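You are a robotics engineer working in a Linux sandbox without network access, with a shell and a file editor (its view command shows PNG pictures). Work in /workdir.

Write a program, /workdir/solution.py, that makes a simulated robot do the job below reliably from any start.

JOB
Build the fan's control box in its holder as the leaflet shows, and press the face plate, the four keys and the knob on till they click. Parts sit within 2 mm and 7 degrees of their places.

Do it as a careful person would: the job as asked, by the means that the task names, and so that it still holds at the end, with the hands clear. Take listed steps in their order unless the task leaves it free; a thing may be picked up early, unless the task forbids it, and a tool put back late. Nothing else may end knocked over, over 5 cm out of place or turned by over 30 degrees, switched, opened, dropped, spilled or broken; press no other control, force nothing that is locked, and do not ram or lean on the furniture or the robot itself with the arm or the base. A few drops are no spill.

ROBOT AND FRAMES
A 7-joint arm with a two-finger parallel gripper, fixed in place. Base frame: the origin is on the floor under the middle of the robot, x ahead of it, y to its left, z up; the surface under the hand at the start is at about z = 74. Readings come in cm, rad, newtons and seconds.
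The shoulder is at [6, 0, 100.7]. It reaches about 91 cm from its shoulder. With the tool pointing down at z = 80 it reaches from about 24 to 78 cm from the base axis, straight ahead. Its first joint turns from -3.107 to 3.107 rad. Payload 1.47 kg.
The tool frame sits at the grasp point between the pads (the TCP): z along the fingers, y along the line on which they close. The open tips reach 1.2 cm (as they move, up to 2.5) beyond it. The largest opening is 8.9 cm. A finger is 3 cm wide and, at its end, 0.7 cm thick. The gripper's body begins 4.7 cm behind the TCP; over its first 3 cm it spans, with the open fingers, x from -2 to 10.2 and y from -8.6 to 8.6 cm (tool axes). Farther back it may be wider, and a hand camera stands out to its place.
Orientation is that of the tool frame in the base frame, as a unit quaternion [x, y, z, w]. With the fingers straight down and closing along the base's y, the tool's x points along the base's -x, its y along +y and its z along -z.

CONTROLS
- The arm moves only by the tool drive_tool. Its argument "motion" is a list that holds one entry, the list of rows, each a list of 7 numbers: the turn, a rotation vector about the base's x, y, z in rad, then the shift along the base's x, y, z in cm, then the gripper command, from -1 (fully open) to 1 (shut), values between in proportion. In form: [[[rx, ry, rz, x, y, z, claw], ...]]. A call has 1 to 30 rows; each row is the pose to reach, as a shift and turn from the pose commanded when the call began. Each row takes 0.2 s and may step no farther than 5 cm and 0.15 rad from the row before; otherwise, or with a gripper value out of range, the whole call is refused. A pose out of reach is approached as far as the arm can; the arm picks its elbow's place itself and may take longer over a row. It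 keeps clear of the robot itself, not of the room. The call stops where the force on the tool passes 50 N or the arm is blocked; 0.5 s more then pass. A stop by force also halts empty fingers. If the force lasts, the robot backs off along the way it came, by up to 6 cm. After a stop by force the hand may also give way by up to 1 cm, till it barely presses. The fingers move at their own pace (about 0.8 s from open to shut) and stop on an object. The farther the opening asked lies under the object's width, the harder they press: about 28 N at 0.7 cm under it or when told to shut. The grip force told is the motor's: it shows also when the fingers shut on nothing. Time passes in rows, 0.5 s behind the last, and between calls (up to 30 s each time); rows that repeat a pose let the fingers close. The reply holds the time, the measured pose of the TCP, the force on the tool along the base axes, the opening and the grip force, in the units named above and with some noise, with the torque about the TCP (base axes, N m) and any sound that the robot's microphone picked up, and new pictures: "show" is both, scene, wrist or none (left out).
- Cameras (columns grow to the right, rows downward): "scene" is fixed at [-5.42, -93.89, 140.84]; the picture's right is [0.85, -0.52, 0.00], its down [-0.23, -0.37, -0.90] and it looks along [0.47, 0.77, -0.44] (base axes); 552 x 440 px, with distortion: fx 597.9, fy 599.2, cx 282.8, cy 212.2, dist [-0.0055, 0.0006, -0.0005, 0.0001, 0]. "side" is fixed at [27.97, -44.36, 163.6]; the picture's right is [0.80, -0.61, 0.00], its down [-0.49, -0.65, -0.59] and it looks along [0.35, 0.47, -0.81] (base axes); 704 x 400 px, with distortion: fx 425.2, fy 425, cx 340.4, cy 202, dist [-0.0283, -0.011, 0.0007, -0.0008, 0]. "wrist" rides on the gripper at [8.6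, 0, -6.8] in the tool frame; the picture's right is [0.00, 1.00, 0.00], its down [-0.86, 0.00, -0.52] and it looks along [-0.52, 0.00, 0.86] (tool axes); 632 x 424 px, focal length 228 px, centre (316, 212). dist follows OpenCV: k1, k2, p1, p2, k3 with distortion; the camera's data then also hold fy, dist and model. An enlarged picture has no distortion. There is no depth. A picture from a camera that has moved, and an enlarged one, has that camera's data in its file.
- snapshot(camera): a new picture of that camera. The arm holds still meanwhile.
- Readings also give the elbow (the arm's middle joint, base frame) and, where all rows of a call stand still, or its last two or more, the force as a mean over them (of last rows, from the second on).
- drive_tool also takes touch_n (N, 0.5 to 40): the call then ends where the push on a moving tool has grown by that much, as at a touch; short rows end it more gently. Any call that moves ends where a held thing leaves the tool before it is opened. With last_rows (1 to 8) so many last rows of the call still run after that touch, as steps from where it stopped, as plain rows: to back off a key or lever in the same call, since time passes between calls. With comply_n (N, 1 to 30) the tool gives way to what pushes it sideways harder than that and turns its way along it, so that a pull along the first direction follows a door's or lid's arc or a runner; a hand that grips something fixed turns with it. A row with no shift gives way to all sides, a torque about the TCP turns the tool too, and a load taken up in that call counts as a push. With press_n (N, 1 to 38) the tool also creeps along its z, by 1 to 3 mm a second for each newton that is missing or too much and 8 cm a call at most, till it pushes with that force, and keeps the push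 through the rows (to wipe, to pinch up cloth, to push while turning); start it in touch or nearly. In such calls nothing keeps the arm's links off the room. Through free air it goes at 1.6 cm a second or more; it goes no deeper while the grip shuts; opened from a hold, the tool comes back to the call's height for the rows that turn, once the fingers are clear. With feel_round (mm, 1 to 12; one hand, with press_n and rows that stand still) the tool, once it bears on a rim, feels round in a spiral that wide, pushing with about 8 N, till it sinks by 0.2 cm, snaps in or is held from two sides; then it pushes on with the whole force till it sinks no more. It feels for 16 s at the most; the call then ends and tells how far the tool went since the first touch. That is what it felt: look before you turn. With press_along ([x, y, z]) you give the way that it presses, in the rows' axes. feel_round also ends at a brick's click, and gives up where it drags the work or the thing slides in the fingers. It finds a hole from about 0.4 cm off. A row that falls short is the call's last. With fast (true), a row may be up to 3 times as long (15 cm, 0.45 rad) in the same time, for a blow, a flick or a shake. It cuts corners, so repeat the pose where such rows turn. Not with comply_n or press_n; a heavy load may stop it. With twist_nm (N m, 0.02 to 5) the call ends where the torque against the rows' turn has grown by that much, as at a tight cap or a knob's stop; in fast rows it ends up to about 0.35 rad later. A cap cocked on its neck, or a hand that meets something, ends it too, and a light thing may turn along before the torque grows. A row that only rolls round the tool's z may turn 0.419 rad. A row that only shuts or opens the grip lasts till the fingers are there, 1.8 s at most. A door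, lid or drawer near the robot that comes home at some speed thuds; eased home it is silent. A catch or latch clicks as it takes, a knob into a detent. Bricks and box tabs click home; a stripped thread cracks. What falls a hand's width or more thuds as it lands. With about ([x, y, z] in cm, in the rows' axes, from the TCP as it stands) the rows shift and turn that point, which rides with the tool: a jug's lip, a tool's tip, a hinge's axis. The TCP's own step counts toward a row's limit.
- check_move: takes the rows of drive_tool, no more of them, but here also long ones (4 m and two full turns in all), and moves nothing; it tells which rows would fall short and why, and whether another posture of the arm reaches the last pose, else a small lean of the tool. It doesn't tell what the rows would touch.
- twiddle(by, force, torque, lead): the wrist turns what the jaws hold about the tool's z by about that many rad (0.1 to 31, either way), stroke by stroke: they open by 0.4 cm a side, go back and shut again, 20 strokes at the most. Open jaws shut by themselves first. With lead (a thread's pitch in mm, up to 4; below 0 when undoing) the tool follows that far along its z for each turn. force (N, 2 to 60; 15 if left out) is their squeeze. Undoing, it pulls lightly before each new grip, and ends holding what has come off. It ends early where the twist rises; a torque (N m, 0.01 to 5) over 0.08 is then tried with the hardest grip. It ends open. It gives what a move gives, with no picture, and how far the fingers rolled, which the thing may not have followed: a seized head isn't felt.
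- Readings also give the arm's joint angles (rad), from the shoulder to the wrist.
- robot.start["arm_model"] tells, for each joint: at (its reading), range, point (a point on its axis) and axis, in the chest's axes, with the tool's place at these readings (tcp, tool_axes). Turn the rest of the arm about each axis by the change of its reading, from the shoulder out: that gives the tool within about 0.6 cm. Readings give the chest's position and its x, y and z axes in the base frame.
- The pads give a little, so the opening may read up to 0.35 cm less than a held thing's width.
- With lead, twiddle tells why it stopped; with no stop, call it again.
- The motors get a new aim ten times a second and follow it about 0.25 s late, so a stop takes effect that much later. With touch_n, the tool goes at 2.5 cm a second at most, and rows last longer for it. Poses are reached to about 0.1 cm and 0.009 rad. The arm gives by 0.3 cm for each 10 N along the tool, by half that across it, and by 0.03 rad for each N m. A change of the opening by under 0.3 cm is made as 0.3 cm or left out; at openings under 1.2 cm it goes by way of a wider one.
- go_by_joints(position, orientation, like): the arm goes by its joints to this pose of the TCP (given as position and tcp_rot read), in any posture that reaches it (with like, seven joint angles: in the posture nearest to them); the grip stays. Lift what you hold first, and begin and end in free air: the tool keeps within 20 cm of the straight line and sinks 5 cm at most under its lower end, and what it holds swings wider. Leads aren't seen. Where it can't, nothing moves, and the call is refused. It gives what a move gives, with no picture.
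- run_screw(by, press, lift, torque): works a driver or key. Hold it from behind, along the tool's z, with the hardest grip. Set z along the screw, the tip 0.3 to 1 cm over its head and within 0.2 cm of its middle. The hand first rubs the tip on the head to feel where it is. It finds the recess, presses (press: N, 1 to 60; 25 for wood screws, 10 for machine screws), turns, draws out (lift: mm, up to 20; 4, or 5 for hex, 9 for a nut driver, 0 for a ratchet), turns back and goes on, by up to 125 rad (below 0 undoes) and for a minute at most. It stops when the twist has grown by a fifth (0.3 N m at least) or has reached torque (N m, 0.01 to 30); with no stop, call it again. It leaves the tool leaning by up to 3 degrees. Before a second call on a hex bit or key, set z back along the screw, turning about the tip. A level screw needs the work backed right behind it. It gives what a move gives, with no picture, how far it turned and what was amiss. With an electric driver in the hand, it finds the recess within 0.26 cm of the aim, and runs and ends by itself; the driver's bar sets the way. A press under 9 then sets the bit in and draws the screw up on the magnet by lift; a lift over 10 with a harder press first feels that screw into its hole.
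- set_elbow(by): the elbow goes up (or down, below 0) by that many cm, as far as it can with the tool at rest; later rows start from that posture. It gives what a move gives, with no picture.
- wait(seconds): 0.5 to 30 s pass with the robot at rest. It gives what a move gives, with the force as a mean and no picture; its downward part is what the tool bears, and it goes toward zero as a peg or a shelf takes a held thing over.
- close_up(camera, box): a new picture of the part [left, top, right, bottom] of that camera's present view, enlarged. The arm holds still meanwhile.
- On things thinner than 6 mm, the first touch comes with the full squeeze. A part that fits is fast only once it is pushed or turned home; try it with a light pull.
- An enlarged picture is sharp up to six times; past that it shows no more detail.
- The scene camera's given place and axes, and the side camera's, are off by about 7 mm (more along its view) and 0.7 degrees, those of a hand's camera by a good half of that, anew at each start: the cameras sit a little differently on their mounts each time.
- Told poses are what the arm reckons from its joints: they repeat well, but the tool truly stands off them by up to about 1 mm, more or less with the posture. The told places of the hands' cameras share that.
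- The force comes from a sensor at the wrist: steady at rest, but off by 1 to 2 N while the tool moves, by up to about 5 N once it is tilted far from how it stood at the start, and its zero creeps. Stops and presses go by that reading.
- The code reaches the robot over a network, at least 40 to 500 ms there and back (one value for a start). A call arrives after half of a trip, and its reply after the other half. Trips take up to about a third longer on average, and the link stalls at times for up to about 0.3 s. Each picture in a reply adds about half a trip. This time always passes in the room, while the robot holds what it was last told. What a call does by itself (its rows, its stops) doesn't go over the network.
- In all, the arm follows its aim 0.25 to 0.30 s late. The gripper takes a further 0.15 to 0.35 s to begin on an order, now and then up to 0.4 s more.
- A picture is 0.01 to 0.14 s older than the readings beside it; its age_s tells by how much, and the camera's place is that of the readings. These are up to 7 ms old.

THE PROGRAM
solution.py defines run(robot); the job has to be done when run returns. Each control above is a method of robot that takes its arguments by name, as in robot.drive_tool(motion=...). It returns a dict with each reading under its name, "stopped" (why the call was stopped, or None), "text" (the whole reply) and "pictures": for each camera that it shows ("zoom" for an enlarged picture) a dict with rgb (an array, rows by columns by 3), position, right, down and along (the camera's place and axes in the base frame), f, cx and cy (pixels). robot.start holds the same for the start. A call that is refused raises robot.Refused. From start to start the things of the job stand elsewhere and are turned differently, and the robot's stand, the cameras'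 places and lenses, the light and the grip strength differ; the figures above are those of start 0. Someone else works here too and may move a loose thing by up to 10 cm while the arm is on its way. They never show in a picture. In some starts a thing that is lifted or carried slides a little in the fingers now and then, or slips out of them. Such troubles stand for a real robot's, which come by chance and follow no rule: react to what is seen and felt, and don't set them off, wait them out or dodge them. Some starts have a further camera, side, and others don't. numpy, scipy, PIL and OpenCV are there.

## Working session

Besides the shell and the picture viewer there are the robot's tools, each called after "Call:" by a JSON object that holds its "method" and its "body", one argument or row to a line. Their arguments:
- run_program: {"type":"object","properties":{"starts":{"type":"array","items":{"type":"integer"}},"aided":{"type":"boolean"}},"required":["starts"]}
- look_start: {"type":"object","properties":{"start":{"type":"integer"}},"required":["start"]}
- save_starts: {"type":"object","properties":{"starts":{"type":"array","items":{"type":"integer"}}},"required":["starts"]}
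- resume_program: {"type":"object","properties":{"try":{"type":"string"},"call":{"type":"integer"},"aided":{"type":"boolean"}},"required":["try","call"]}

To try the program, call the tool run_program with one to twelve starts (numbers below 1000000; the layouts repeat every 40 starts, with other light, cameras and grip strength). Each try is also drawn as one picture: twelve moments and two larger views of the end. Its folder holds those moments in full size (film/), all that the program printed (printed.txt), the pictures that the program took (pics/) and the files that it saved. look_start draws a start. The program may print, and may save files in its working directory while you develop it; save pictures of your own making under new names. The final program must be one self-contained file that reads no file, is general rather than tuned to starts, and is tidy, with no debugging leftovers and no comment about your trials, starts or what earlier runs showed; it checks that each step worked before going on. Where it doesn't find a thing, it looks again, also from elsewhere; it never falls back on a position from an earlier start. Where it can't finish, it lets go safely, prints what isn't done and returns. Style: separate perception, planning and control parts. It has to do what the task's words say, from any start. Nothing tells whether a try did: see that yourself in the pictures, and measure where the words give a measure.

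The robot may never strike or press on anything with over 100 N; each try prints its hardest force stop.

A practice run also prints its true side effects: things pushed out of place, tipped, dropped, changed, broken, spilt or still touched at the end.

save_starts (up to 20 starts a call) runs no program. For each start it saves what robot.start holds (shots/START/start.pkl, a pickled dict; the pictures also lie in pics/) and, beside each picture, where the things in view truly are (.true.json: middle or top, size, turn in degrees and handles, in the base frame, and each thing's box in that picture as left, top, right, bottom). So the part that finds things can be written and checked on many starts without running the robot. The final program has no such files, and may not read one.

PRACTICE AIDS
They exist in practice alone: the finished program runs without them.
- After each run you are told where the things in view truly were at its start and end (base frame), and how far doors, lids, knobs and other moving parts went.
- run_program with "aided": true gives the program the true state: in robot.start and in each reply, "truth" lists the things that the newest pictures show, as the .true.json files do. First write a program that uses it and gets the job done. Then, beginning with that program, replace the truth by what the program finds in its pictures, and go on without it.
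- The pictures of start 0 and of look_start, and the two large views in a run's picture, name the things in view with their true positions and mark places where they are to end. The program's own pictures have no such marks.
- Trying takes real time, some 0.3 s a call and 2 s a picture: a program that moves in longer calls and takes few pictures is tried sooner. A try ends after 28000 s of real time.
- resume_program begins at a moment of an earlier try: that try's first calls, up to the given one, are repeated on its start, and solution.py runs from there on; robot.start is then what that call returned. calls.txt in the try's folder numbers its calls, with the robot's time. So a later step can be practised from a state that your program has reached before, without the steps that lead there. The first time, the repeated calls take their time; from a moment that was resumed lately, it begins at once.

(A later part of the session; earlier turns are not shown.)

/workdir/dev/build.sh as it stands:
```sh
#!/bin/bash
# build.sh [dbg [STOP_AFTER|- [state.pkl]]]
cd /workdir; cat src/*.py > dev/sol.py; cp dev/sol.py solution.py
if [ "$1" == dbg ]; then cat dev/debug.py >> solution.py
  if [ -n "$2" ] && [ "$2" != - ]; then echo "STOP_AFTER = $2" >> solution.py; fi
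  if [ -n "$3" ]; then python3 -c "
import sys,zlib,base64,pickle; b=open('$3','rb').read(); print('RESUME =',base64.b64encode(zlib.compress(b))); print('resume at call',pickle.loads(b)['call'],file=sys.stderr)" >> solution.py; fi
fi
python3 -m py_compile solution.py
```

```bash
cd /workdir; cat dev/debug.py; cat dev/ev.sh dev/f.sh dev/exp1.py; cat dev/show.py
```

```text
# ---------------------------------------------------------------- development hooks
import os, sys, time, traceback, pickle, base64, zlib
_LOG = open('log.txt', 'w')
_N = dict(call=0, pic=0)
def L(*a):
    print(f'[{_N["call"]}]', *a, file=_LOG); _LOG.flush()
def P(p):
    if abs(p[2, 2]) < 0.75 or p[2, 2] < 0: return f'({p[0,3]:.2f},{p[1,3]:.2f},{p[2,3]:.2f}| up{np.round(p[2,:3], 2)} z{np.round(p[:3,2], 2)})'
    r = rotation_of(p @ turn(z=-yaw_of(p))) / DEG
    return f'({p[0,3]:.3f},{p[1,3]:.3f},{p[2,3]:.3f}|{yaw_of(p)/DEG:.2f}' + (f' t{r[0]:.1f},{r[1]:.1f})' if np.abs(r).max() > .05 else ')')
def PH(p):
    return P(TOOL_DOWN @ p)
def _kind(shape):
    return next((k for k, s in [*SHAPES.items(), *RACKED.items()] if s is shape), 'hand')
class _Proxy:
    def __init__(s, r): s._r = r; s.start = r.start; s.Refused = r.Refused
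    def __getattr__(s, n):
        f = getattr(s._r, n)
        def g(**k):
            _N['call'] += 1
            r = f(**k)
            if n in ('close_up', 'snapshot') and r.get('truth') and _N.get('job') and _N['job'].load:
                j = _N['job']; T = r['truth']; T = T['things'] if isinstance(T, dict) else T
                want = apply(j.arm.pose @ j.hold, j.load.shape.middle)
                t = min(T, key=lambda t: np.linalg.norm(np.array(t['centre']) - want), default=None)
                if t and np.linalg.norm(np.array(t['centre']) - want) < 2 and j.load.kind in t['name']:
                    L('   TRUTH', t['name'], 'off(tool)', np.round(j.arm.pose[:3, :3].T @ (np.array(t['centre']) - want), 2), 'yaw', t['yaw'], 'tilt', t['tilt'])
            if n == 'go_by_joints': L('   UNWOUND', r['joint angles'])
            if n == 'drive_tool':
                if 'out of reach' in r['text']: L('   SHORT', r['joint angles'], [l for l in r['text'].splitlines() if 'out of reach' in l][0][:200])
                if r['stopped'] and 'touch' not in r['stopped'] and 'as much' not in r['stopped']: L('   STOP', r['text'][:900].replace('\n', ' | '))
                o = {a: b for a, b in k.items() if a != 'motion'}
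                t = r['text']
                snd = [l for l in t.split('\n') if any(w in l.lower() for w in ('sound', 'click', 'thud', 'heard', 'micro'))]
                if o or r['stopped'] or snd or len(k['motion'][0]) <= 3:
                    L('   drive', len(k['motion'][0]), o or '', r['position'], r['tcp_rot'] if len(k['motion'][0]) == 3 else '', 'F', r['force'], 'gap', r['finger_gap'], (r['stopped'] or '')[:200], *snd)
            return r
        return g
_vi = View.__init__
def _vinit(s, picture, tool, gap, mount):
    _vi(s, picture, tool, gap, mount); s.id = _N['call']; s.gap = gap; s.tool0 = tool
View.__init__ = _vinit
_FITS = []
_refine = refine
def refine(shape, pose, views, sigma, others=(), reach=0.15, expected=None):
    fit = _refine(shape, pose, views, sigma, others, reach, expected)
    hand = views[0].tool is not views[0].tool0
    _FITS.append(dict(n=len(_FITS), kind=_kind(shape), start=pose, pose=fit.pose, views=[(v.id, v.tool0, v.gap, v.mount) for v in views], hand=hand,
                      sigma=sigma, others=[(_kind(a), b) for a, b in others], reach=reach, expected=expected, support=fit.support, strength=fit.strength,
                      caller=sys._getframe(1).f_code.co_name))
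    if _FITS[-1]['caller'] not in ('recognise', 'recognise_leaning', '<genexpr>', '<listcomp>', 'sight_holder', 'fingers'):
        L(f'  fit#{len(_FITS)-1} {_FITS[-1]["caller"]} {_kind(shape)} v{[v.id for v in views]}', (PH if hand else P)(fit.pose), f's{fit.support:.2f}/{fit.strength:.2f}')
    return fit
_recognise = recognise
def recognise(thing, *a, **k):
    fit = _recognise(thing, *a, **k)
    n = next(f['n'] for f in _FITS[::-1] if f['pose'] is fit.pose)
    L(f'  fit#{n} recognise {thing.name}', P(fit.pose), f's{fit.support:.2f}/{fit.strength:.2f}')
    return fit
def _show(a):
    if isinstance(a, (Thing,)): return a.name
    if isinstance(a, Step): return f'{a.tint} {a.kind} x{a.seat[0,3]}'
    if isinstance(a, Fit): return f'fit#{next(f["n"] for f in _FITS[::-1] if f["pose"] is a.pose)} {P(a.pose)} s{a.support:.2f}/{a.strength:.2f}'
    if isinstance(a, Grasp): return f'grasp{P(a.tool @ inv(TOOL_DOWN))} w{a.width:.1f} o{a.opening:.1f}' + ('' if isinstance(a.up, tuple) else f' up{np.round(a.up, 1)} {a.flush}')
    if isinstance(a, np.ndarray) and a.shape == (4, 4): return P(a if a[2, 2] > 0 else a @ inv(TOOL_DOWN))
    if isinstance(a, (int, float, str, bool, np.bool_, type(None))): return str(a)
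    return ''
def _wrap(cls, name):
    f = getattr(cls, name)
    def g(s, *a, **k):
        L(name, *map(_show, a)); _N['job'] = s
        try:
            r = f(s, *a, **k)
        except Exception as e:
            L(' !', name, type(e).__name__, e)
            if name == 'build_in' and isinstance(e, Stuck) and a[0].kind not in ('case', 'plate'):
                print('SKIP', a[0].kind, e)
                if s.load: s.set_down(s.arm.pose[:3, 3])
                _save(s, _STEPS.index(_key(a[0])) + 1)
                return
            raise
        if r is not None: L(' =', name, _show(r))
        if name == 'calibrate': L('mount', np.round(s.eyes.mount[:3, 3], 3), np.round(rotation_of(s.eyes.mount), 4), 'table', s.scene.table_z)
        if name in ('build_in', 'take_stock'): _save(s, name == 'build_in' and _STEPS.index(_key(a[0])) + 1 or 0)
        return r
    setattr(cls, name, g)
def _key(step): return (step.kind, step.tint, round(step.seat[0, 3], 2))
_STEPS = [_key(s) for s in leaflet_steps()]
def _save(job, k):
    st = dict(k=k, call=_N['call'], mount=job.eyes.mount, table=job.table, z=job.scene.table_z, claw=job.arm.claw, top=job.scene.top.astype(bool),
              things=[dict(t.__dict__) for t in job.scene.things])
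    pickle.dump(st, open(f'state{k:02d}.pkl', 'wb')); L('STATE', k, 'call', _N['call'], 'cpu', round(time.process_time()), 't', job.arm.reply['time'], 'MB', __import__('resource').getrusage(0).ru_maxrss // 1024)
    if k == globals().get('STOP_AFTER'): raise KeyboardInterrupt
_QUIET = ('__init__', 'travel', 'follow_route', 'seat', 'sight', 'check_hold', 'locate_base', 'look_at', 'advance', 'release')
for _c in (Worker, Finder, Handler, Builder):
    for _n in [n for n, f in vars(_c).items() if callable(f) and n not in _QUIET and not isinstance(f, staticmethod)]: _wrap(_c, _n)
_run = run
def run(robot):
    np.set_printoptions(suppress=True, linewidth=200)
    if globals().get('RESUME'):
        st = pickle.loads(zlib.decompress(base64.b64decode(RESUME))); _N['call'] = st['call']
        if 'wrist' not in (robot.start.get('pictures') or {}):
            robot.start['pictures'] = robot.snapshot(camera='wrist')['pictures']; _N['call'] += 1
        def take_stock(job, parts):
            job.scene.top = st.get('top', np.ones((len(Survey.XS), len(Survey.YS))))
            job.eyes.mount, job.table, job.scene.table_z, job.arm.claw = st['mount'], st['table'], st['z'], st['claw']
            job.scene.things = [Thing(**t) for t in st['things']]
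            if 'EXPERIMENT' in globals(): EXPERIMENT(job); raise KeyboardInterrupt
        Builder.take_stock = take_stock
        bi = Builder.build_in
        Builder.build_in = lambda job, step: bi(job, step) if _STEPS.index(_key(step)) >= st['k'] else None
    try:
        _run(_Proxy(robot))
    except KeyboardInterrupt:
        pass
    except Exception:
        L(traceback.format_exc()); print(traceback.format_exc()[-100:])
    pickle.dump(_FITS, open('fits.pkl', 'wb'))
#!/bin/bash
# ev.sh RUNPREFIX : notable events per run
for d in /workdir/runs/$1*; do echo "== $(basename $d) $(grep STATE $d/log.txt | tail -1 | cut -d' ' -f2-)"
awk '/\] build_in /{step=$3" "$4" "$5} / ! (look_over|insert|press|search|set_down|bring_near|check|build_in|stand)|\] bring_near|\] search|STOP|= find False|Traceback/{l=$0; sub(/time: .*chest axes: [^|]*\|/,"",l); print substr(l,1,110)" <"step">"}' $d/log.txt
grep TRUTH $d/log.txt | sed 's/\[ */[/g' | awk '{s=$0; sub(/.*off\(tool\) \[/,"",s); split(s,a,/[] ]+/); if (a[1]^2+a[2]^2+a[3]^2>0.03 || $NF>2) print}'
done
f () 
{ 
    awk -v a=$2 -v b=$3 '{n=substr($1,2)+0} n>=a&&n<=b' runs/$1/log.txt | grep -vE "check_hold $" | sed -e 's/ stopped in row.*as much.*got/ TOUCH/' -e "s/{'touch_n': \([0-9.]*\)}/T\1/" -e 's/  */ /g' | cut -c1-${4:-150}
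}

def lay(job, t, want):
    global turns_left
    keep = turns_left
    turns_left = lambda thing, up: 0 if want(up) else 1
    try: g = plan_any_grasp(job.scene, t, 0)
    finally: turns_left = keep
    if g is None: L('NO GRASP', t.name); return False
    job.pick(t, g); job.set_down(np.array([45, -25., 0]) if t.kind == 'key' else t.centre); return True
def EXPERIMENT(job):
    sc = job.scene
    side = lambda up: abs(up[2]) < 0.1
    for kind, wants in (('lamp', [side]), ('contact', [lambda u: abs(u[1]) > .9]), ('rail', [lambda u: abs(u[0]) > .9, lambda u: abs(u[1]) > .9]),
                        ('key', [lambda u: abs(u[1]) > .9, lambda u: u[2] < -.9]), ('plate', [lambda u: abs(u[0]) > .9, lambda u: u[2] < -.9])):
        t = sc.the(kind)
        try:
            for w in wants:
                if not lay(job, t, w): break
                if t.corners[:, 2].max() > 80: continue
                job.arm.open_to(NARROW); was = t.pose.copy()
                job.inspect(t, t.pose, 1.4, True)
                L('EXP', t.name, P(was), t.pose is not None and P(t.pose))
                t.pose, t.exact = was, True
        except (Setback, Stuck) as e:
            L('EXP FAIL', t.name, e)
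            if job.load: job.arm.open_to(4); job.load = None
    _save(job, 0)
"""show.py RUN fit[:view] ... -> v/m.png  (model edges over the pictures); options c=cols s=scale z=crop px raw"""
import sys,glob,json,pickle; sys.path.insert(0,'/workdir/dev')
from sol import *
def rundir(r): return glob.glob(f'/workdir/runs/{r}*')[0]
def getview(d,i,tool,gap,mount,hand=False):
    calls=[int(l.split()[0]) for l in open(d+'/calls.txt') if 'snapshot' in l or 'close_up' in l]
    fs=sorted((x for x in glob.glob(f'{d}/pics/*.png') if 'zoom' in x or 'wrist' in x),key=lambda x:int(x.split('/')[-1].split('_')[0]))
    f=dict(zip(calls[::-1],fs[::-1]))[i]
    c=json.load(open(f[:-4]+'.json')); c['rgb']=cv2.imread(f)[:,:,::-1].copy(); v=View(c,tool,gap,mount); v.id=i
    return v.in_hand() if hand else v
def getfit(d,n):
    f=pickle.load(open(d+'/fits.pkl','rb'))[n]
    f['V']=[getview(d,*v,f['hand']) for v in f['views']]; f['shape']=SHAPES[f['kind']]; f['O']=[(SHAPES[k],p) for k,p in f['others'] if k in SHAPES]
    return f
def overlay(v,shape,pose,others=(),size=400,label='',raw=False,pad=25,gain=1.0):
    pts,sp,n,_=visible_edges(v,shape,pose,others,4.0); c=v.project(apply(pose,shape.corners))
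    lo=np.clip(c.min(0)-pad,0,v.size); hi=np.clip(c.max(0)+pad,0,v.size); h=max((hi-lo).max(),40); m=(lo+hi)/2; k=size/h
    A=np.float32([[k,0,size/2-k*m[0]],[0,k,size/2-k*m[1]]])
    im=cv2.warpAffine((255*(v.rgb/255.)**gain).astype('u1'),A,(size,size),flags=cv2.INTER_CUBIC)
    if not raw:
        for p in sp@A[:,:2].T+A[:,2]: cv2.circle(im,(int(p[0]*16),int(p[1]*16)),12,(255,0,255),-1,cv2.LINE_AA,4)
    cv2.putText(im,label,(3,14),0,.45,(255,255,0),1); return im
def sheet(ims,cols):
    ims=ims+[ims[0]*0]*(-len(ims)%cols)
    cv2.imwrite('/workdir/v/m.png',np.vstack([np.hstack(ims[i:i+cols]) for i in range(0,len(ims),cols)])[:,:,::-1])
if __name__=='__main__':
    d=rundir(sys.argv[1]); o=dict(c=3,s=400,g=0.7,p=25); ims=[]
    for a in sys.argv[2:]:
        if '=' in a: o[a[0]]=float(a[2:]); continue
        raw=a.endswith('r'); a=a.rstrip('r'); f=getfit(d,int(a.split(':')[0]))
        for v in (f['V'] if ':' not in a else [f['V'][int(a.split(':')[1])]]):
            ims.append(overlay(v,f['shape'],f['pose'],f['O'],int(o['s']),f'#{f["n"]} {f["kind"]} v{v.id} {f["support"]:.2f}',raw,o['p'],o['g']))
    sheet(ims,min(int(o['c']),len(ims)))
```

```bash
cd /workdir; cat > dev/ev.sh <<'EOF'
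#!/bin/bash
# ev.sh RUNPREFIX : notable events per run
for d in /workdir/runs/$1*; do echo "== $(basename $d) $(grep STATE $d/log.txt | tail -1 | cut -d' ' -f2-)"
awk '/\] build_in /{step=$3" "$4" "$5} / ! |\] rearrange|\] search|\] second_look|\] rake|STOP|SHORT|= find False|= inspect False|= in_seat False|Traceback/{l=$0; sub(/time: .*chest axes: [^|]*\|/,"",l); print substr(l,1,100)" <"step">"}' $d/log.txt | head -${2:-40}
grep TRUTH $d/log.txt | sed 's/\[ */[/g' | awk '{s=$0; sub(/.*off\(tool\) \[/,"",s); split(s,a,/[] ]+/); if (a[1]^2+a[2]^2+a[3]^2>0.03 || $NF>2) print}'
done
EOF
dev/build.sh dbg; echo ok
```

```text
ok
```

Call:
{"method": "run_program", "body": {
  "starts": [0,4,6,7,10]
}}

```text
start 0: the program ran to its end; ended at 1109 s after 639 calls; force stops 0; side effects: none; picture: runs/026_start0/film.png
truly, at the start (base frame, cm): cream switch case middle [51.8, 29.6, 74.8], turned -86.0 degrees; black key stem middle [78.7, -6.0, 76.0], turned -19.0 degrees; black key stem middle [68.9, -12.3, 76.0], turned -54.0 degrees; black key stem middle [65.6, -24.5, 76.0], turned 41.0 degrees; black key stem middle [70.2, -28.1, 76.0], turned 124.0 degrees; orange pilot lamp middle [51.6, 4.9, 75.7], turned 81.0 degrees; steel latch bar middle [72.5, -0.7, 75.1], turned -89.0 degrees; copper speed contact middle [63.5, -9.0, 75.5], turned -90.0 degrees; copper speed contact middle [63.5, -12.0, 75.5], turned -90.0 degrees; copper speed contact middle [63.5, -15.0, 75.5], turned -90.0 degrees; brass contact rail middle [63.5, -22.3, 75.5], turned -90.0 degrees; clockwork timer middle [43.8, 1.9, 76.1], turned 119.0 degrees; grey face plate middle [69.2, 36.8, 74.8], turned -83.0 degrees; red push key middle [63.6, -32.7, 74.7],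 turned -129.0 degrees; white push key middle [62.6, 22.6, 74.7], turned -154.0 degrees; yellow push key middle [52.8, -30.1, 74.7], turned -52.0 degrees
truly, at the end (base frame, cm): cream switch case middle [61.1, 7.9, 75.8], turned -90.0 degrees; black key stem middle [61.1, 12.2, 77.4], turned 89.0 degrees; black key stem middle [61.1, 9.8, 77.4], turned 90.0 degrees; black key stem middle [61.1, 14.6, 77.4], turned 90.0 degrees; black key stem middle [61.1, 7.3, 77.4], turned -90.0 degrees; orange pilot lamp middle [61.1, 5.5, 77.1], turned 173.0 degrees; steel latch bar middle [61.1, 11.0, 76.8], turned 90.0 degrees; copper speed contact middle [59.2, 7.3, 76.5], turned -90.0 degrees; copper speed contact middle [59.3, 9.7, 76.5], turned -90.0 degrees; copper speed contact middle [59.4, 12.3, 77.1], turned -90.0 degrees; brass contact rail middle [62.9, 10.9, 76.5], turned 90.0 degrees; clockwork timer middle [61.1, 2.1, 77.4], turned -156.0 degrees; grey face plate middle [61.1, 7.9, 77.5], turned -90.0 degrees; red push key middle [61.0, 14.5, 79.4], turned -90.0 degrees; white push key middle [61.0, 12.1, 79.4], turned -90.0 degrees; yellow push key middle [61.1, 9.7, 79.4], turned 90.0 degrees

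start 4: the program ran to its end; ended at 1591 s after 884 calls; force stops 0; side effects: none; picture: runs/026_start4/film.png
truly, at the start (base frame, cm): cream switch case middle [46.9, 25.2, 74.8], turned -92.0 degrees; black key stem middle [76.7, 4.5, 76.0], turned -165.0 degrees; black key stem middle [77.9, -6.2, 76.0], turned -180.0 degrees; black key stem middle [49.4, -38.7, 76.0], turned -160.0 degrees; black key stem middle [68.4, 9.2, 76.0], turned 176.0 degrees; orange pilot lamp middle [79.2, -15.1, 75.7], turned 94.0 degrees; steel latch bar middle [70.4, -2.4, 74.2], turned -84.0 degrees; copper speed contact middle [63.5, -19.0, 75.5], turned -90.0 degrees; copper speed contact middle [63.5, -22.0, 75.5], turned -90.0 degrees; copper speed contact middle [63.5, -25.0, 75.5], turned -90.0 degrees; brass contact rail middle [63.5, -32.3, 75.5], turned -90.0 degrees; clockwork timer middle [53.1, -3.5, 76.1], turned -7.0 degrees; grey face plate middle [65.5, 31.1, 74.8], turned -145.0 degrees; red push key middle [71.9, -18.8, 74.7], turned -97.0 degrees; white push key middle [55.1, -11.6, 74.8], turned 101.0 degrees; yellow push key middle [73.0, -29.4, 74.7], turned 54.0 degrees
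truly, at the end (base frame, cm): cream switch case middle [61.0, -2.0, 75.8], turned -90.0 degrees; black key stem middle [61.0, -2.6, 77.4], turned -90.0 degrees; black key stem middle [61.0, 4.7, 77.4], turned -90.0 degrees; black key stem middle [61.0, -0.1, 77.4], turned 0.0 degrees; black key stem middle [61.0, 2.2, 77.4], turned -90.0 degrees; orange pilot lamp middle [61.0, -4.5, 77.1], turned 169.0 degrees; steel latch bar middle [61.1, 1.1, 76.8], turned 90.0 degrees; copper speed contact middle [59.2, -2.6, 76.5], turned -90.0 degrees; copper speed contact middle [60.0, -0.2, 77.4], turned -90.0 degrees; copper speed contact middle [58.9, 2.3, 76.7], turned -90.0 degrees; brass contact rail middle [62.8, 1.1, 76.5], turned 90.0 degrees; clockwork timer middle [61.1, -7.8, 77.4], turned 91.0 degrees; grey face plate middle [44.7, -5.4, 74.8], turned -120.0 degrees; red push key middle [71.9, -18.8, 74.7], turned -97.0 degrees; white push key middle [55.1, -11.6, 74.8], turned 101.0 degrees; yellow push key middle [73.0, -29.4, 74.7], turned 54.0 degrees
Stopped, as the plate does not go in.  Not built in: plate, blue key, yellow key, white key, red key, knob

start 6: the program ran to its end; ended at 2341 s after 1236 calls; force stops 0; side effects: none; picture: runs/026_start6/film.png
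truly, at the start (base frame, cm): cream switch case middle [43.1, 18.0, 74.8], turned -91.0 degrees; black key stem middle [74.2, -43.4, 76.0], turned -52.0 degrees; black key stem middle [75.3, -37.7, 76.0], turned -86.0 degrees; black key stem middle [50.8, -10.7, 76.0], turned 168.0 degrees; black key stem middle [47.7, -6.5, 76.0], turned 87.0 degrees; orange pilot lamp middle [76.0, -13.3, 75.7], turned 56.0 degrees; steel latch bar middle [76.7, -3.6, 74.2], turned -60.0 degrees; copper speed contact middle [63.5, -19.0, 75.5], turned -90.0 degrees; copper speed contact middle [63.5, -22.0, 75.5], turned -90.0 degrees; copper speed contact middle [63.5, -25.0, 75.5], turned -90.0 degrees; brass contact rail middle [63.5, -32.3, 75.5], turned -90.0 degrees; clockwork timer middle [80.7, 29.6, 76.1], turned 48.0 degrees; grey face plate middle [72.8, 17.2, 74.8], turned -4.0 degrees; red push key middle [68.8, -38.8, 74.7], turned -114.0 degrees; white push key middle [46.7, -0.7, 74.7], turned -117.0 degrees; yellow push key middle [46.6, -31.4, 74.7], turned 77.0 degrees
truly, at the end (base frame, cm): cream switch case middle [61.1, -2.1, 75.8], turned -90.0 degrees; black key stem middle [61.1, 2.2, 77.4], turned 90.0 degrees; black key stem middle [61.0, -0.3, 77.4], turned 0.0 degrees; black key stem middle [61.1, 4.5, 77.4], turned -90.0 degrees; black key stem middle [61.0, -2.7, 77.4], turned 180.0 degrees; orange pilot lamp middle [61.1, -4.6, 77.1], turned 165.0 degrees; steel latch bar middle [61.1, 0.9, 76.9], turned 90.0 degrees; copper speed contact middle [59.3, -2.7, 76.5], turned -90.0 degrees; copper speed contact middle [59.1, -0.3, 76.7], turned -88.0 degrees; copper speed contact middle [50.5, 3.1, 74.2], turned -90.0 degrees; brass contact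 rail middle [62.9, 0.9, 76.5], turned 90.0 degrees; clockwork timer middle [61.1, -7.9, 77.4], turned 106.0 degrees; grey face plate middle [41.6, -15.8, 74.8], turned 0.0 degrees; red push key middle [68.8, -38.8, 74.7], turned -114.0 degrees; white push key middle [46.7, -0.7, 74.7], turned -117.0 degrees; yellow push key middle [41.9, -23.5, 74.7], turned 76.0 degrees
SKIP contact the contact cannot be grasped where it lies
Stopped, as the plate does not go in.  Not built in: plate, blue key, yellow key, white key, red key, knob

start 7: the program ran to its end; ended at 1654 s after 864 calls; force stops 0; side effects: none; picture: runs/026_start7/film.png
truly, at the start (base frame, cm): cream switch case middle [52.0, 40.4, 74.8], turned -65.0 degrees; black key stem middle [68.6, -25.6, 76.0], turned 115.0 degrees; black key stem middle [68.7, -10.8, 76.0], turned 69.0 degrees; black key stem middle [88.7, -17.9, 76.0], turned 84.0 degrees; black key stem middle [56.6, -5.9, 76.0], turned -106.0 degrees; orange pilot lamp middle [69.3, -19.5, 75.7], turned 117.0 degrees; steel latch bar middle [76.8, -2.9, 74.2], turned -93.0 degrees; copper speed contact middle [63.5, -9.0, 75.5], turned -90.0 degrees; copper speed contact middle [63.5, -12.0, 75.5], turned -90.0 degrees; copper speed contact middle [63.5, -15.0, 75.5], turned -90.0 degrees; brass contact rail middle [63.5, -22.3, 75.5], turned -90.0 degrees; clockwork timer middle [50.7, 5.0, 76.1], turned 74.0 degrees; grey face plate middle [65.1, 34.1, 74.8], turned -86.0 degrees; red push key middle [39.4, -7.4, 74.7], turned 44.0 degrees; white push key middle [70.9, 4.2, 74.8], turned 24.0 degrees; yellow push key middle [68.7, -29.7, 74.7], turned 155.0 degrees
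truly, at the end (base frame, cm): cream switch case middle [61.1, 8.0, 75.8], turned -90.0 degrees; black key stem middle [61.1, 12.2, 77.4], turned -90.0 degrees; black key stem middle [61.1, 7.4, 77.4], turned -180.0 degrees; black key stem middle [61.1, 14.6, 77.4], turned -180.0 degrees; black key stem middle [61.1, 9.8, 77.4], turned 0.0 degrees; orange pilot lamp middle [61.1, 5.5, 77.1], turned -147.0 degrees; steel latch bar middle [61.1, 11.0, 76.8], turned -90.0 degrees; copper speed contact middle [59.2, 7.4, 76.5], turned -90.0 degrees; copper speed contact middle [59.3, 9.8, 76.5], turned -90.0 degrees; copper speed contact middle [58.9, 12.2, 76.8], turned -90.0 degrees; brass contact rail middle [62.9, 11.0, 76.5], turned 90.0 degrees; clockwork timer middle [61.1, 2.2, 77.4], turned 155.0 degrees; grey face plate middle [47.1, 18.4, 74.8], turned 60.0 degrees; red push key middle [39.4, -7.4, 74.7], turned 44.0 degrees; white push key middle [70.9, 4.2, 74.8], turned 24.0 degrees; yellow push key middle [68.7, -29.7, 74.7], turned 155.0 degrees
Stopped, as the plate does not go in.  Not built in: plate, blue key, yellow key, white key, red key, knob

start 10: the program ran to its end; ended at 2010 s after 912 calls; force stops 0; side effects: none; picture: runs/026_start10/film.png
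truly, at the start (base frame, cm): cream switch case middle [44.1, 0.2, 74.8], turned 108.0 degrees; black key stem middle [35.9, -12.0, 76.0], turned 145.0 degrees; black key stem middle [70.4, -20.0, 76.0], turned -161.0 degrees; black key stem middle [66.3, 0.8, 76.0], turned -70.0 degrees; black key stem middle [44.9, -17.2, 76.0], turned 94.0 degrees; orange pilot lamp middle [51.3, -12.2, 75.7], turned 109.0 degrees; steel latch bar middle [72.5, -10.5, 75.1], turned -90.0 degrees; copper speed contact middle [63.5, -19.0, 75.5], turned -90.0 degrees; copper speed contact middle [63.5, -22.0, 75.5], turned -90.0 degrees; copper speed contact middle [63.5, -25.0, 75.5], turned -90.0 degrees; brass contact rail middle [63.5, -32.3, 75.5], turned -90.0 degrees; clockwork timer middle [78.1, -3.4, 76.1], turned 143.0 degrees; grey face plate middle [67.6, 21.1, 74.8], turned 82.0 degrees; red push key middle [58.9, -14.6, 74.7], turned -152.0 degrees; white push key middle [73.5, -29.3, 74.7], turned -172.0 degrees; yellow push key middle [53.1, -8.6, 74.7], turned -99.0 degrees
truly, at the end (base frame, cm): cream switch case middle [61.1, -2.1, 75.8], turned -90.0 degrees; black key stem middle [61.1, -0.2, 77.4], turned -90.0 degrees; black key stem middle [61.1, 2.1, 77.4], turned -90.0 degrees; black key stem middle [61.1, 4.6, 77.4], turned 0.0 degrees; black key stem middle [61.0, -2.6, 77.4], turned -180.0 degrees; orange pilot lamp middle [61.0, -4.6, 77.1], turned -159.0 degrees; steel latch bar middle [61.1, 0.9, 76.8], turned 90.0 degrees; copper speed contact middle [58.8, -2.7, 76.8], turned -90.0 degrees; copper speed contact middle [58.8, -0.3, 76.8], turned -90.0 degrees; copper speed contact middle [59.3, 2.1, 76.5], turned -90.0 degrees; brass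 contact rail middle [62.9, 0.9, 76.5], turned 90.0 degrees; clockwork timer middle [61.1, -7.9, 77.4], turned -139.0 degrees; grey face plate middle [44.6, -5.4, 74.8], turned 90.0 degrees; red push key middle [58.9, -14.6, 74.7], turned -152.0 degrees; white push key middle [73.5, -29.3, 74.7], turned -172.0 degrees; yellow push key middle [53.1, -8.6, 74.7], turned -99.0 degrees
Stopped, as the plate does not go in.  Not built in: plate, blue key, yellow key, white key, red key, knob
```

```bash
cd /workdir; dev/ev.sh 026 25; grep -n "build_in\|STATE" runs/026_start0/log.txt | head -24
```

```text
== 026_start0 STATE 18 call 638 cpu 50 t 1106.4 MB 353
[119]  ! pick Setback the stem is not where it was <black stem x-1.8>
[126] search   <black stem x-1.8>
[130] second_look stem   <black stem x-1.8>
[160]  ! insert Setback the stem does not go in <black stem x-1.8>
[174] search   <black stem x-1.8>
[201] rearrange stem black stem x-4.2 <black stem x-4.2>
[240] rearrange stem black stem x-6.6 <black stem x-6.6>
[448] rearrange plate grey plate x0.0 <grey plate x0.0>
== 026_start10 STATE 12 call 351 cpu 36 t 740.4 MB 352
[64]  = inspect False <>
[291] rearrange timer metal timer x5.8 <metal timer x5.8>
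[379]  ! insert Setback the plate does not go in <grey plate x0.0>
[394] search   <grey plate x0.0>
[424]  ! insert Setback the plate does not go in <grey plate x0.0>
[438] search   <grey plate x0.0>
[466]  ! insert Setback the plate does not go in <grey plate x0.0>
[480] search   <grey plate x0.0>
[508]  ! insert Setback the plate does not go in <grey plate x0.0>
[522] search   <grey plate x0.0>
[550]  ! insert Setback the plate does not go in <grey plate x0.0>
[564] search   <grey plate x0.0>
[591]  ! insert Setback the plate does not go in <grey plate x0.0>
[605] search   <grey plate x0.0>
[632]  ! insert Setback the plate does not go in <grey plate x0.0>
[646] search   <grey plate x0.0>
[674]  ! insert Setback the plate does not go in <grey plate x0.0>
[688] search   <grey plate x0.0>
[690]  = inspect False <grey plate x0.0>
[692] second_look red key   <grey plate x0.0>
[694]  = inspect False <grey plate x0.0>
[694]  = find False <grey plate x0.0>
[696] second_look red key   <grey plate x0.0>
[698]  = inspect False <grey plate x0.0>
[698]  = find False <grey plate x0.0>
== 026_start4 STATE 12 call 391 cpu 41 t 667.3 MB 353
[44] second_look timer   <>
[56] second_look white key   <>
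[68]  = inspect False <>
[74] second_look block   <>
[162] rearrange stem black stem x-6.6 <black stem x-6.6>
[350] rearrange lamp orange lamp x2.5 <orange lamp x2.5>
[418]  ! insert Setback the plate does not go in <grey plate x0.0>
[432] search   <grey plate x0.0>
[460]  ! insert Setback the plate does not go in <grey plate x0.0>
[474] search   <grey plate x0.0>
[501]  ! insert Setback the plate does not go in <grey plate x0.0>
[515] search   <grey plate x0.0>
[543]  ! insert Setback the plate does not go in <grey plate x0.0>
[557] search   <grey plate x0.0>
[584]  ! insert Setback the plate does not go in <grey plate x0.0>
[598] search   <grey plate x0.0>
[625]  ! insert Setback the plate does not go in <grey plate x0.0>
[639] search   <grey plate x0.0>
[668]  ! insert Setback the plate does not go in <grey plate x0.0>
[682] search   <grey plate x0.0>
[710]  ! insert Setback the plate does not go in <grey plate x0.0>
[724] search   <grey plate x0.0>
[751]  ! insert Setback the plate does not go in <grey plate x0.0>
[765] search   <grey plate x0.0>
[794]  ! insert Setback the plate does not go in <grey plate x0.0>
== 026_start6 STATE 12 call 601 cpu 85 t 1171.0 MB 352
[50]  = find False <>
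[62]  = inspect False <>
[64]  = inspect False <>
[66]  = inspect False <>
[68]  = inspect False <>
[70]  = inspect False <>
[72] second_look stem   <>
[74]  = inspect False <>
[76]  = inspect False <>
[76]  = find False <>
[116]    STOP  stopped in row 11: the held thing left the tool; the commanded pose is now the measur <black stem x0.6>
[116]  ! insert Slipped it slipped out of the fingers <black stem x0.6>
[123] search   <black stem x0.6>
[125] second_look stem   <black stem x0.6>
[129] second_look stem   <black stem x0.6>
[131]  = inspect False <black stem x0.6>
[133] second_look stem   <black stem x0.6>
[135]  = inspect False <black stem x0.6>
[137]  = inspect False <black stem x0.6>
[139]  = inspect False <black stem x0.6>
[139]  = find False <black stem x0.6>
[141] second_look yellow key   <black stem x0.6>
[143]  = inspect False <black stem x0.6>
[145] second_look yellow key   <black stem x0.6>
[147]  = inspect False <black stem x0.6>
== 026_start7 STATE 12 call 412 cpu 41 t 771.3 MB 353
[70] second_look block   <>
[122]  ! insert Setback the stem does not go in <black stem x0.6>
[136] search   <black stem x0.6>
[140] second_look white key   <black stem x0.6>
[208] rearrange stem black stem x-6.6 <black stem x-6.6>
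[440]  ! insert Setback the plate does not go in <grey plate x0.0>
[454] search   <grey plate x0.0>
[482]  ! insert Setback the plate does not go in <grey plate x0.0>
[496] search   <grey plate x0.0>
[500] second_look white key   <grey plate x0.0>
[530]  ! insert Setback the plate does not go in <grey plate x0.0>
[544] search   <grey plate x0.0>
[575]  ! insert Setback the plate does not go in <grey plate x0.0>
[589] search   <grey plate x0.0>
[617]  ! insert Setback the plate does not go in <grey plate x0.0>
[631] search   <grey plate x0.0>
[645]    STOP  stopped in row 6: the held thing left the tool; the commanded pose is now the measure <grey plate x0.0>
[645]  ! insert Slipped it slipped out of the fingers <grey plate x0.0>
[652] search   <grey plate x0.0>
[654] second_look plate   <grey plate x0.0>
[656] rearrange plate grey plate x0.0 <grey plate x0.0>
[676] rearrange plate grey plate x0.0 <grey plate x0.0>
[724]  ! insert Setback the plate does not go in <grey plate x0.0>
[738] search   <grey plate x0.0>
[769]  ! insert Setback the plate does not go in <grey plate x0.0>
90:[68] STATE 0 call 68 cpu 19 t 134.7 MB 353
91:[68] build_in cream case x0.0
120:[90] STATE 1 call 90 cpu 22 t 172.9 MB 353
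121:[90] build_in black stem x0.6
149:[111] STATE 2 call 111 cpu 22 t 211.5 MB 353
150:[111] build_in black stem x-1.8
258:[201] STATE 3 call 201 cpu 28 t 358.9 MB 353
259:[201] build_in black stem x-4.2
309:[240] STATE 4 call 240 cpu 31 t 428.6 MB 353
310:[240] build_in black stem x-6.6
360:[279] STATE 5 call 279 cpu 33 t 494.6 MB 353
361:[279] build_in steel bar x-3.0
392:[303] STATE 6 call 303 cpu 35 t 538.7 MB 353
393:[303] build_in orange contact x0.6
431:[332] STATE 7 call 332 cpu 36 t 582.7 MB 353
432:[332] build_in orange contact x-1.8
460:[353] STATE 8 call 353 cpu 37 t 615.4 MB 353
461:[353] build_in orange contact x-4.2
502:[384] STATE 9 call 384 cpu 38 t 661.0 MB 353
503:[384] build_in yellow rail x-3.0
532:[406] STATE 10 call 406 cpu 39 t 698.6 MB 353
533:[406] build_in metal timer x5.8
561:[427] STATE 11 call 427 cpu 41 t 734.8 MB 353
562:[427] build_in orange lamp x2.5
```

```bash
cd /workdir; . dev/f.sh; f 026_start0 111 201 130
```

```text
[111] fit#152 sits_at stem v[111] (61.123,7.384,75.342|-179.79) s0.98/0.98
[111] = in_seat True
[111] STATE 2 call 111 cpu 22 t 211.5 MB 353
[111] build_in black stem x-1.8
[111] pick stem grasp(0.000,0.000,4.790|90.00) w1.0 o2.4
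[112] drive 1 [61.21, 7.42, 84.26] F [-0.6, 0.2, 0.0] gap 2.39 
[112] look_over stem (68.891,-12.324,78.731|125.97)
[114] fit#153 look_over stem v[114] (68.894,-12.346,73.941|36.20) s0.98/0.94
[116] drive 6 T5 [68.9, -12.36, 81.09] F [0.1, 0.6, 0.1] gap 2.39 
[117] fit#154 pinpoint stem v[114, 117] (68.933,-12.285,73.995|36.43 t0.8,-0.6) s0.71/0.80
[117] fit#155 pinpoint stem v[114, 117] (68.893,-12.346,73.949|36.05) s0.32/0.61
[117] = look_over False
[118] drive 1 [68.9, -12.36, 81.1] F [-0.1, 0.6, 0.2] gap 2.39 
[119] ! pick Setback the stem is not where it was
[120] drive 1 [68.87, -12.31, 84.06] F [-0.5, 0.7, -0.2] gap 0.61 
[120] views_round 
[126] = views_round 
[126] search 
[126] inspect blue key (67.048,-4.245,73.941|147.25)
[128] fit#159 recognise blue key (67.039,-4.240,73.941|-33.45) s0.91/0.91
[128] = inspect True
[128] find stem 
[128] inspect stem (69.000,-12.250,73.941|15.00)
[130] fit#160 recognise stem (68.921,-12.330,73.941|35.86) s1.00/1.00
[130] fit#166 recognise stem (68.47,-11.87,74.43| up[-0. 1. -0.] z[ 0.66 -0.75 -0. ]) s0.47/0.37
[130] second_look stem 
[132] fit#168 second_look stem v[130, 132] (68.885,-12.358,73.950|37.10) s0.61/0.80
[132] = second_look fit#168 (68.885,-12.358,73.950|37.10) s0.61/0.80
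[132] = inspect True
[132] = find True
[132] pick stem grasp(0.000,0.000,4.790|90.00) w1.0 o2.4
[133] drive 1 [59.28, -10.65, 85.47] F [-0.5, 0.4, -0.1] gap 2.39 
[133] look_over stem (68.886,-12.358,78.740|127.10)
[135] fit#179 look_over stem v[135] (68.874,-12.343,73.950|36.38) s0.97/0.90
[137] drive 6 T5 [68.9, -12.35, 81.1] F [-0.7, 0.3, 0.0] gap 2.39 
[138] fit#180 pinpoint stem v[135, 138] (69.012,-12.345,74.013|36.40 t-0.1,-2.1) s0.61/0.79
[138] fit#181 pinpoint stem v[135, 138] (68.900,-12.290,73.947|40.97) s0.56/0.68
[138] = look_over True
[138] lower_round stem grasp(0.000,0.000,4.790|90.00) w1.0 o2.4
[139] drive 3 [68.81, -12.45, 81.12] [0.892, -0.451, 0.016, -0.007] F [-1.1, 0.5, -0.4] gap 2.39 
[140] drive 10 T3 [68.87, -12.3, 78.76] F [-0.9, 0.3, -0.5] gap 2.39 
[140] = lower_round True
[141] drive 1 [68.87, -12.3, 78.77] F [-0.5, 0.5, -0.2] gap 0.99 
[142] fit#182 pick stem v[142] (0.032,-0.034,-4.759|-89.99) s0.84/0.82
[143] insert black stem x-1.8
[145] fit#183 follow_slide stem v[145] (0.118,-0.017,-4.778|-90.01 t0.0,-1.6) s0.82/0.82
[145] fit#184 follow_slide stem v[145] (0.325,-0.022,-4.942|-89.96 t0.1,-14.9) s0.87/0.87
[147] drive 9 T5 [61.12, 9.86, 81.92] F [-0.7, 0.2, -0.3] gap 0.99 
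[148] fit#185 follow_slide stem v[148] (0.111,-0.003,-4.735|-90.02 t0.0,-1.1) s0.69/0.67
[148] fit#186 follow_slide stem v[148] (-0.711,-0.016,-4.599|-90.01 t0.0,16.3) s0.87/0.87
[148] fit#187 locate_base case v[148] (61.095,7.976,74.942|-90.31) s0.84/0.83
[150] drive 15 T6 [61.21, 10.41, 81.18] F [-1.1, 0.8, 0.5] gap 0.99 TOUCH
[151] drive 3 [61.09, 10.29, 81.71] [0.7, 0.7, -0.1, 0.097] F [-0.6, 0.5, -0.3] gap 0.99 
[152] fit#188 follow_slide stem v[152] (-0.717,-0.016,-4.589|-90.00 t-0.0,16.3) s0.53/0.51
[152] fit#189 follow_slide stem v[152] (0.565,-0.005,-5.455|-90.01 t0.0,4.3) s0.92/0.90
[152] fit#190 locate_base case v[152] (61.094,8.005,74.942|-90.31) s0.89/0.88
[154] drive 3 [61.08, 10.76, 82.18] [0.71, 0.704, -0.028, 0.026] F [-0.9, 0.4, -0.2] gap 0.99 
[155] drive 14 T6 [61.12, 10.79, 81.35] F [-0.9, 0.4, 0.2] gap 0.99 TOUCH
[157] fit#191 follow_slide stem v[157] (0.547,0.009,-5.431|-90.01 t-0.0,4.0) s0.93/0.93
[157] fit#192 follow_slide stem v[157] (-0.282,0.007,-5.256|-90.00 t-0.0,19.1) s0.96/0.95
[157] fit#193 locate_base case v[157] (61.084,8.019,74.942|-90.33) s0.84/0.83
[158] drive 3 [61.06, 10.8, 82.29] [0.707, 0.707, -0.027, 0.027] F [-1.0, 0.5, -0.3] gap 0.99 
[159] drive 15 T6 [61.15, 10.78, 81.34] F [-1.2, 0.6, 0.1] gap 0.99 TOUCH
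[160] ! insert Setback the stem does not go in
[160] set_down 
[162] drive 12 T5 [53.92, 9.97, 81.28] F [-0.9, 0.4, -0.4] gap 0.99 
[163] fit#194 follow_slide stem v[163] (0.531,-0.021,-5.433|-90.01 t0.0,4.5) s0.91/0.91
[163] fit#195 follow_slide stem v[163] (0.385,-0.028,-5.214|-90.01 t0.0,2.3) s0.98/0.97
[164] drive 3 [53.97, 9.97, 81.42] [0.999, 0.001, -0.035, -0.001] F [-0.6, 0.5, -0.4] gap 0.99 
[165] drive 27 T2 [53.93, 9.96, 78.76] F [-0.5, 0.3, -0.3] gap 0.99 TOUCH
[166] drive 1 [53.93, 9.96, 78.76] F [-0.5, 0.4, -0.5] gap 2.2 
[168] drive 1 [53.88, 9.94, 81.76] F [-0.4, 0.2, -0.4] gap 0.61 
[168] views_round 
[174] = views_round 
[174] search 
[174] inspect white key (62.670,22.598,73.941|25.34)
[176] fit#197 recognise white key (62.692,22.607,73.941|-154.72) s0.73/0.73
[176] = inspect True
[176] inspect stem (52.975,9.979,73.941|89.52)
[178] fit#200 recognise stem (53.523,9.937,73.941|89.50) s1.00/1.00
[178] = inspect True
[178] inspect lamp (51.715,4.855,73.941|-5.58)
[180] fit#204 recognise lamp (51.697,4.849,73.941|-1.07) s0.99/0.99
[180] = inspect True
[180] pick stem grasp(0.000,0.000,4.790|90.00) w1.0 o2.4
[181] drive 1 [44.72, 4.09, 85.11] F [-0.7, 0.3, -0.6] gap 2.39 
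[181] look_over stem (53.523,9.937,78.731|179.50)
[183] fit#205 look_over stem v[183] (53.550,9.929,73.941|89.29) s0.88/0.85
[185] drive 6 T5 [53.53, 9.93, 81.01] F [-0.6, 0.3, 0.3] gap 2.39 
[186] fit#206 pinpoint stem v[183, 186] (53.621,9.982,73.993|89.73 t0.7,-1.1) s0.80/0.89
[186] fit#207 pinpoint stem v[183, 186] (53.527,9.952,73.950|92.64) s0.85/0.86
[186] = look_over True
[186] lower_round stem grasp(0.000,0.000,4.790|90.00) w1.0 o2.4
[187] drive 3 [53.55, 9.93, 81.03] [1.0, 0.019, -0.001, 0.001] F [-0.8, -0.2, -0.5] gap 2.39 
[188] drive 10 T3 [53.54, 9.93, 78.78] F [-0.7, 0.2, -0.1] gap 2.39 
[188] = lower_round True
[189] drive 1 [53.54, 9.93, 78.78] F [-0.7, 0.3, -0.2] gap 1.03 
[190] fit#208 pick stem v[190] (0.055,0.021,-4.830|-90.00 t-0.0,0.1) s0.95/0.93
[191] insert black stem x-1.8
[193] fit#209 follow_slide stem v[193] (0.070,0.024,-4.821|-90.01 t-0.0,0.3) s0.93/0.93
[193] fit#210 follow_slide stem v[193] (-0.041,0.024,-4.544|-90.01 t-0.0,-15.3) s0.97/0.97
[195] drive 9 T5 [61.09, 9.84, 81.91] F [-0.5, 0.4, -0.3] gap 0.99 
[196] fit#211 follow_slide stem v[196] (0.119,0.047,-4.885|-90.01 t-0.0,-0.4) s0.86/0.86
[196] fit#212 follow_slide stem v[196] (0.385,0.025,-5.317|-90.01 t0.0,9.6) s0.91/0.91
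[196] fit#213 locate_base case v[196] (61.077,7.999,74.942|-90.29) s0.83/0.82
[197] drive 3 [61.09, 9.84, 81.71] [0.709, 0.705, -0.001, -0.001] F [-0.5, 0.3, -0.5] gap 0.99 
[198] drive 15 T6 [61.07, 9.87, 80.18] F [-0.5, -0.1, 0.2] gap 0.99 TOUCH
[199] drive 1 [61.06, 9.87, 80.18] F [-0.6, -0.1, -0.2] gap 1.6 
[200] in_seat stem 0.0
[201] fit#214 sits_at stem v[201] (61.133,9.799,75.342|-179.18) s0.91/0.91
[201] = in_seat True
[201] STATE 3 call 201 cpu 28 t 358.9 MB 353
[201] build_in black stem x-4.2
[201] rearrange stem black stem x-4.2
[201] pick stem grasp(0.000,0.081,3.731|90.00 t-10.0,0.0) w1.0 o2.4 up[0. 0. 1.] True
```

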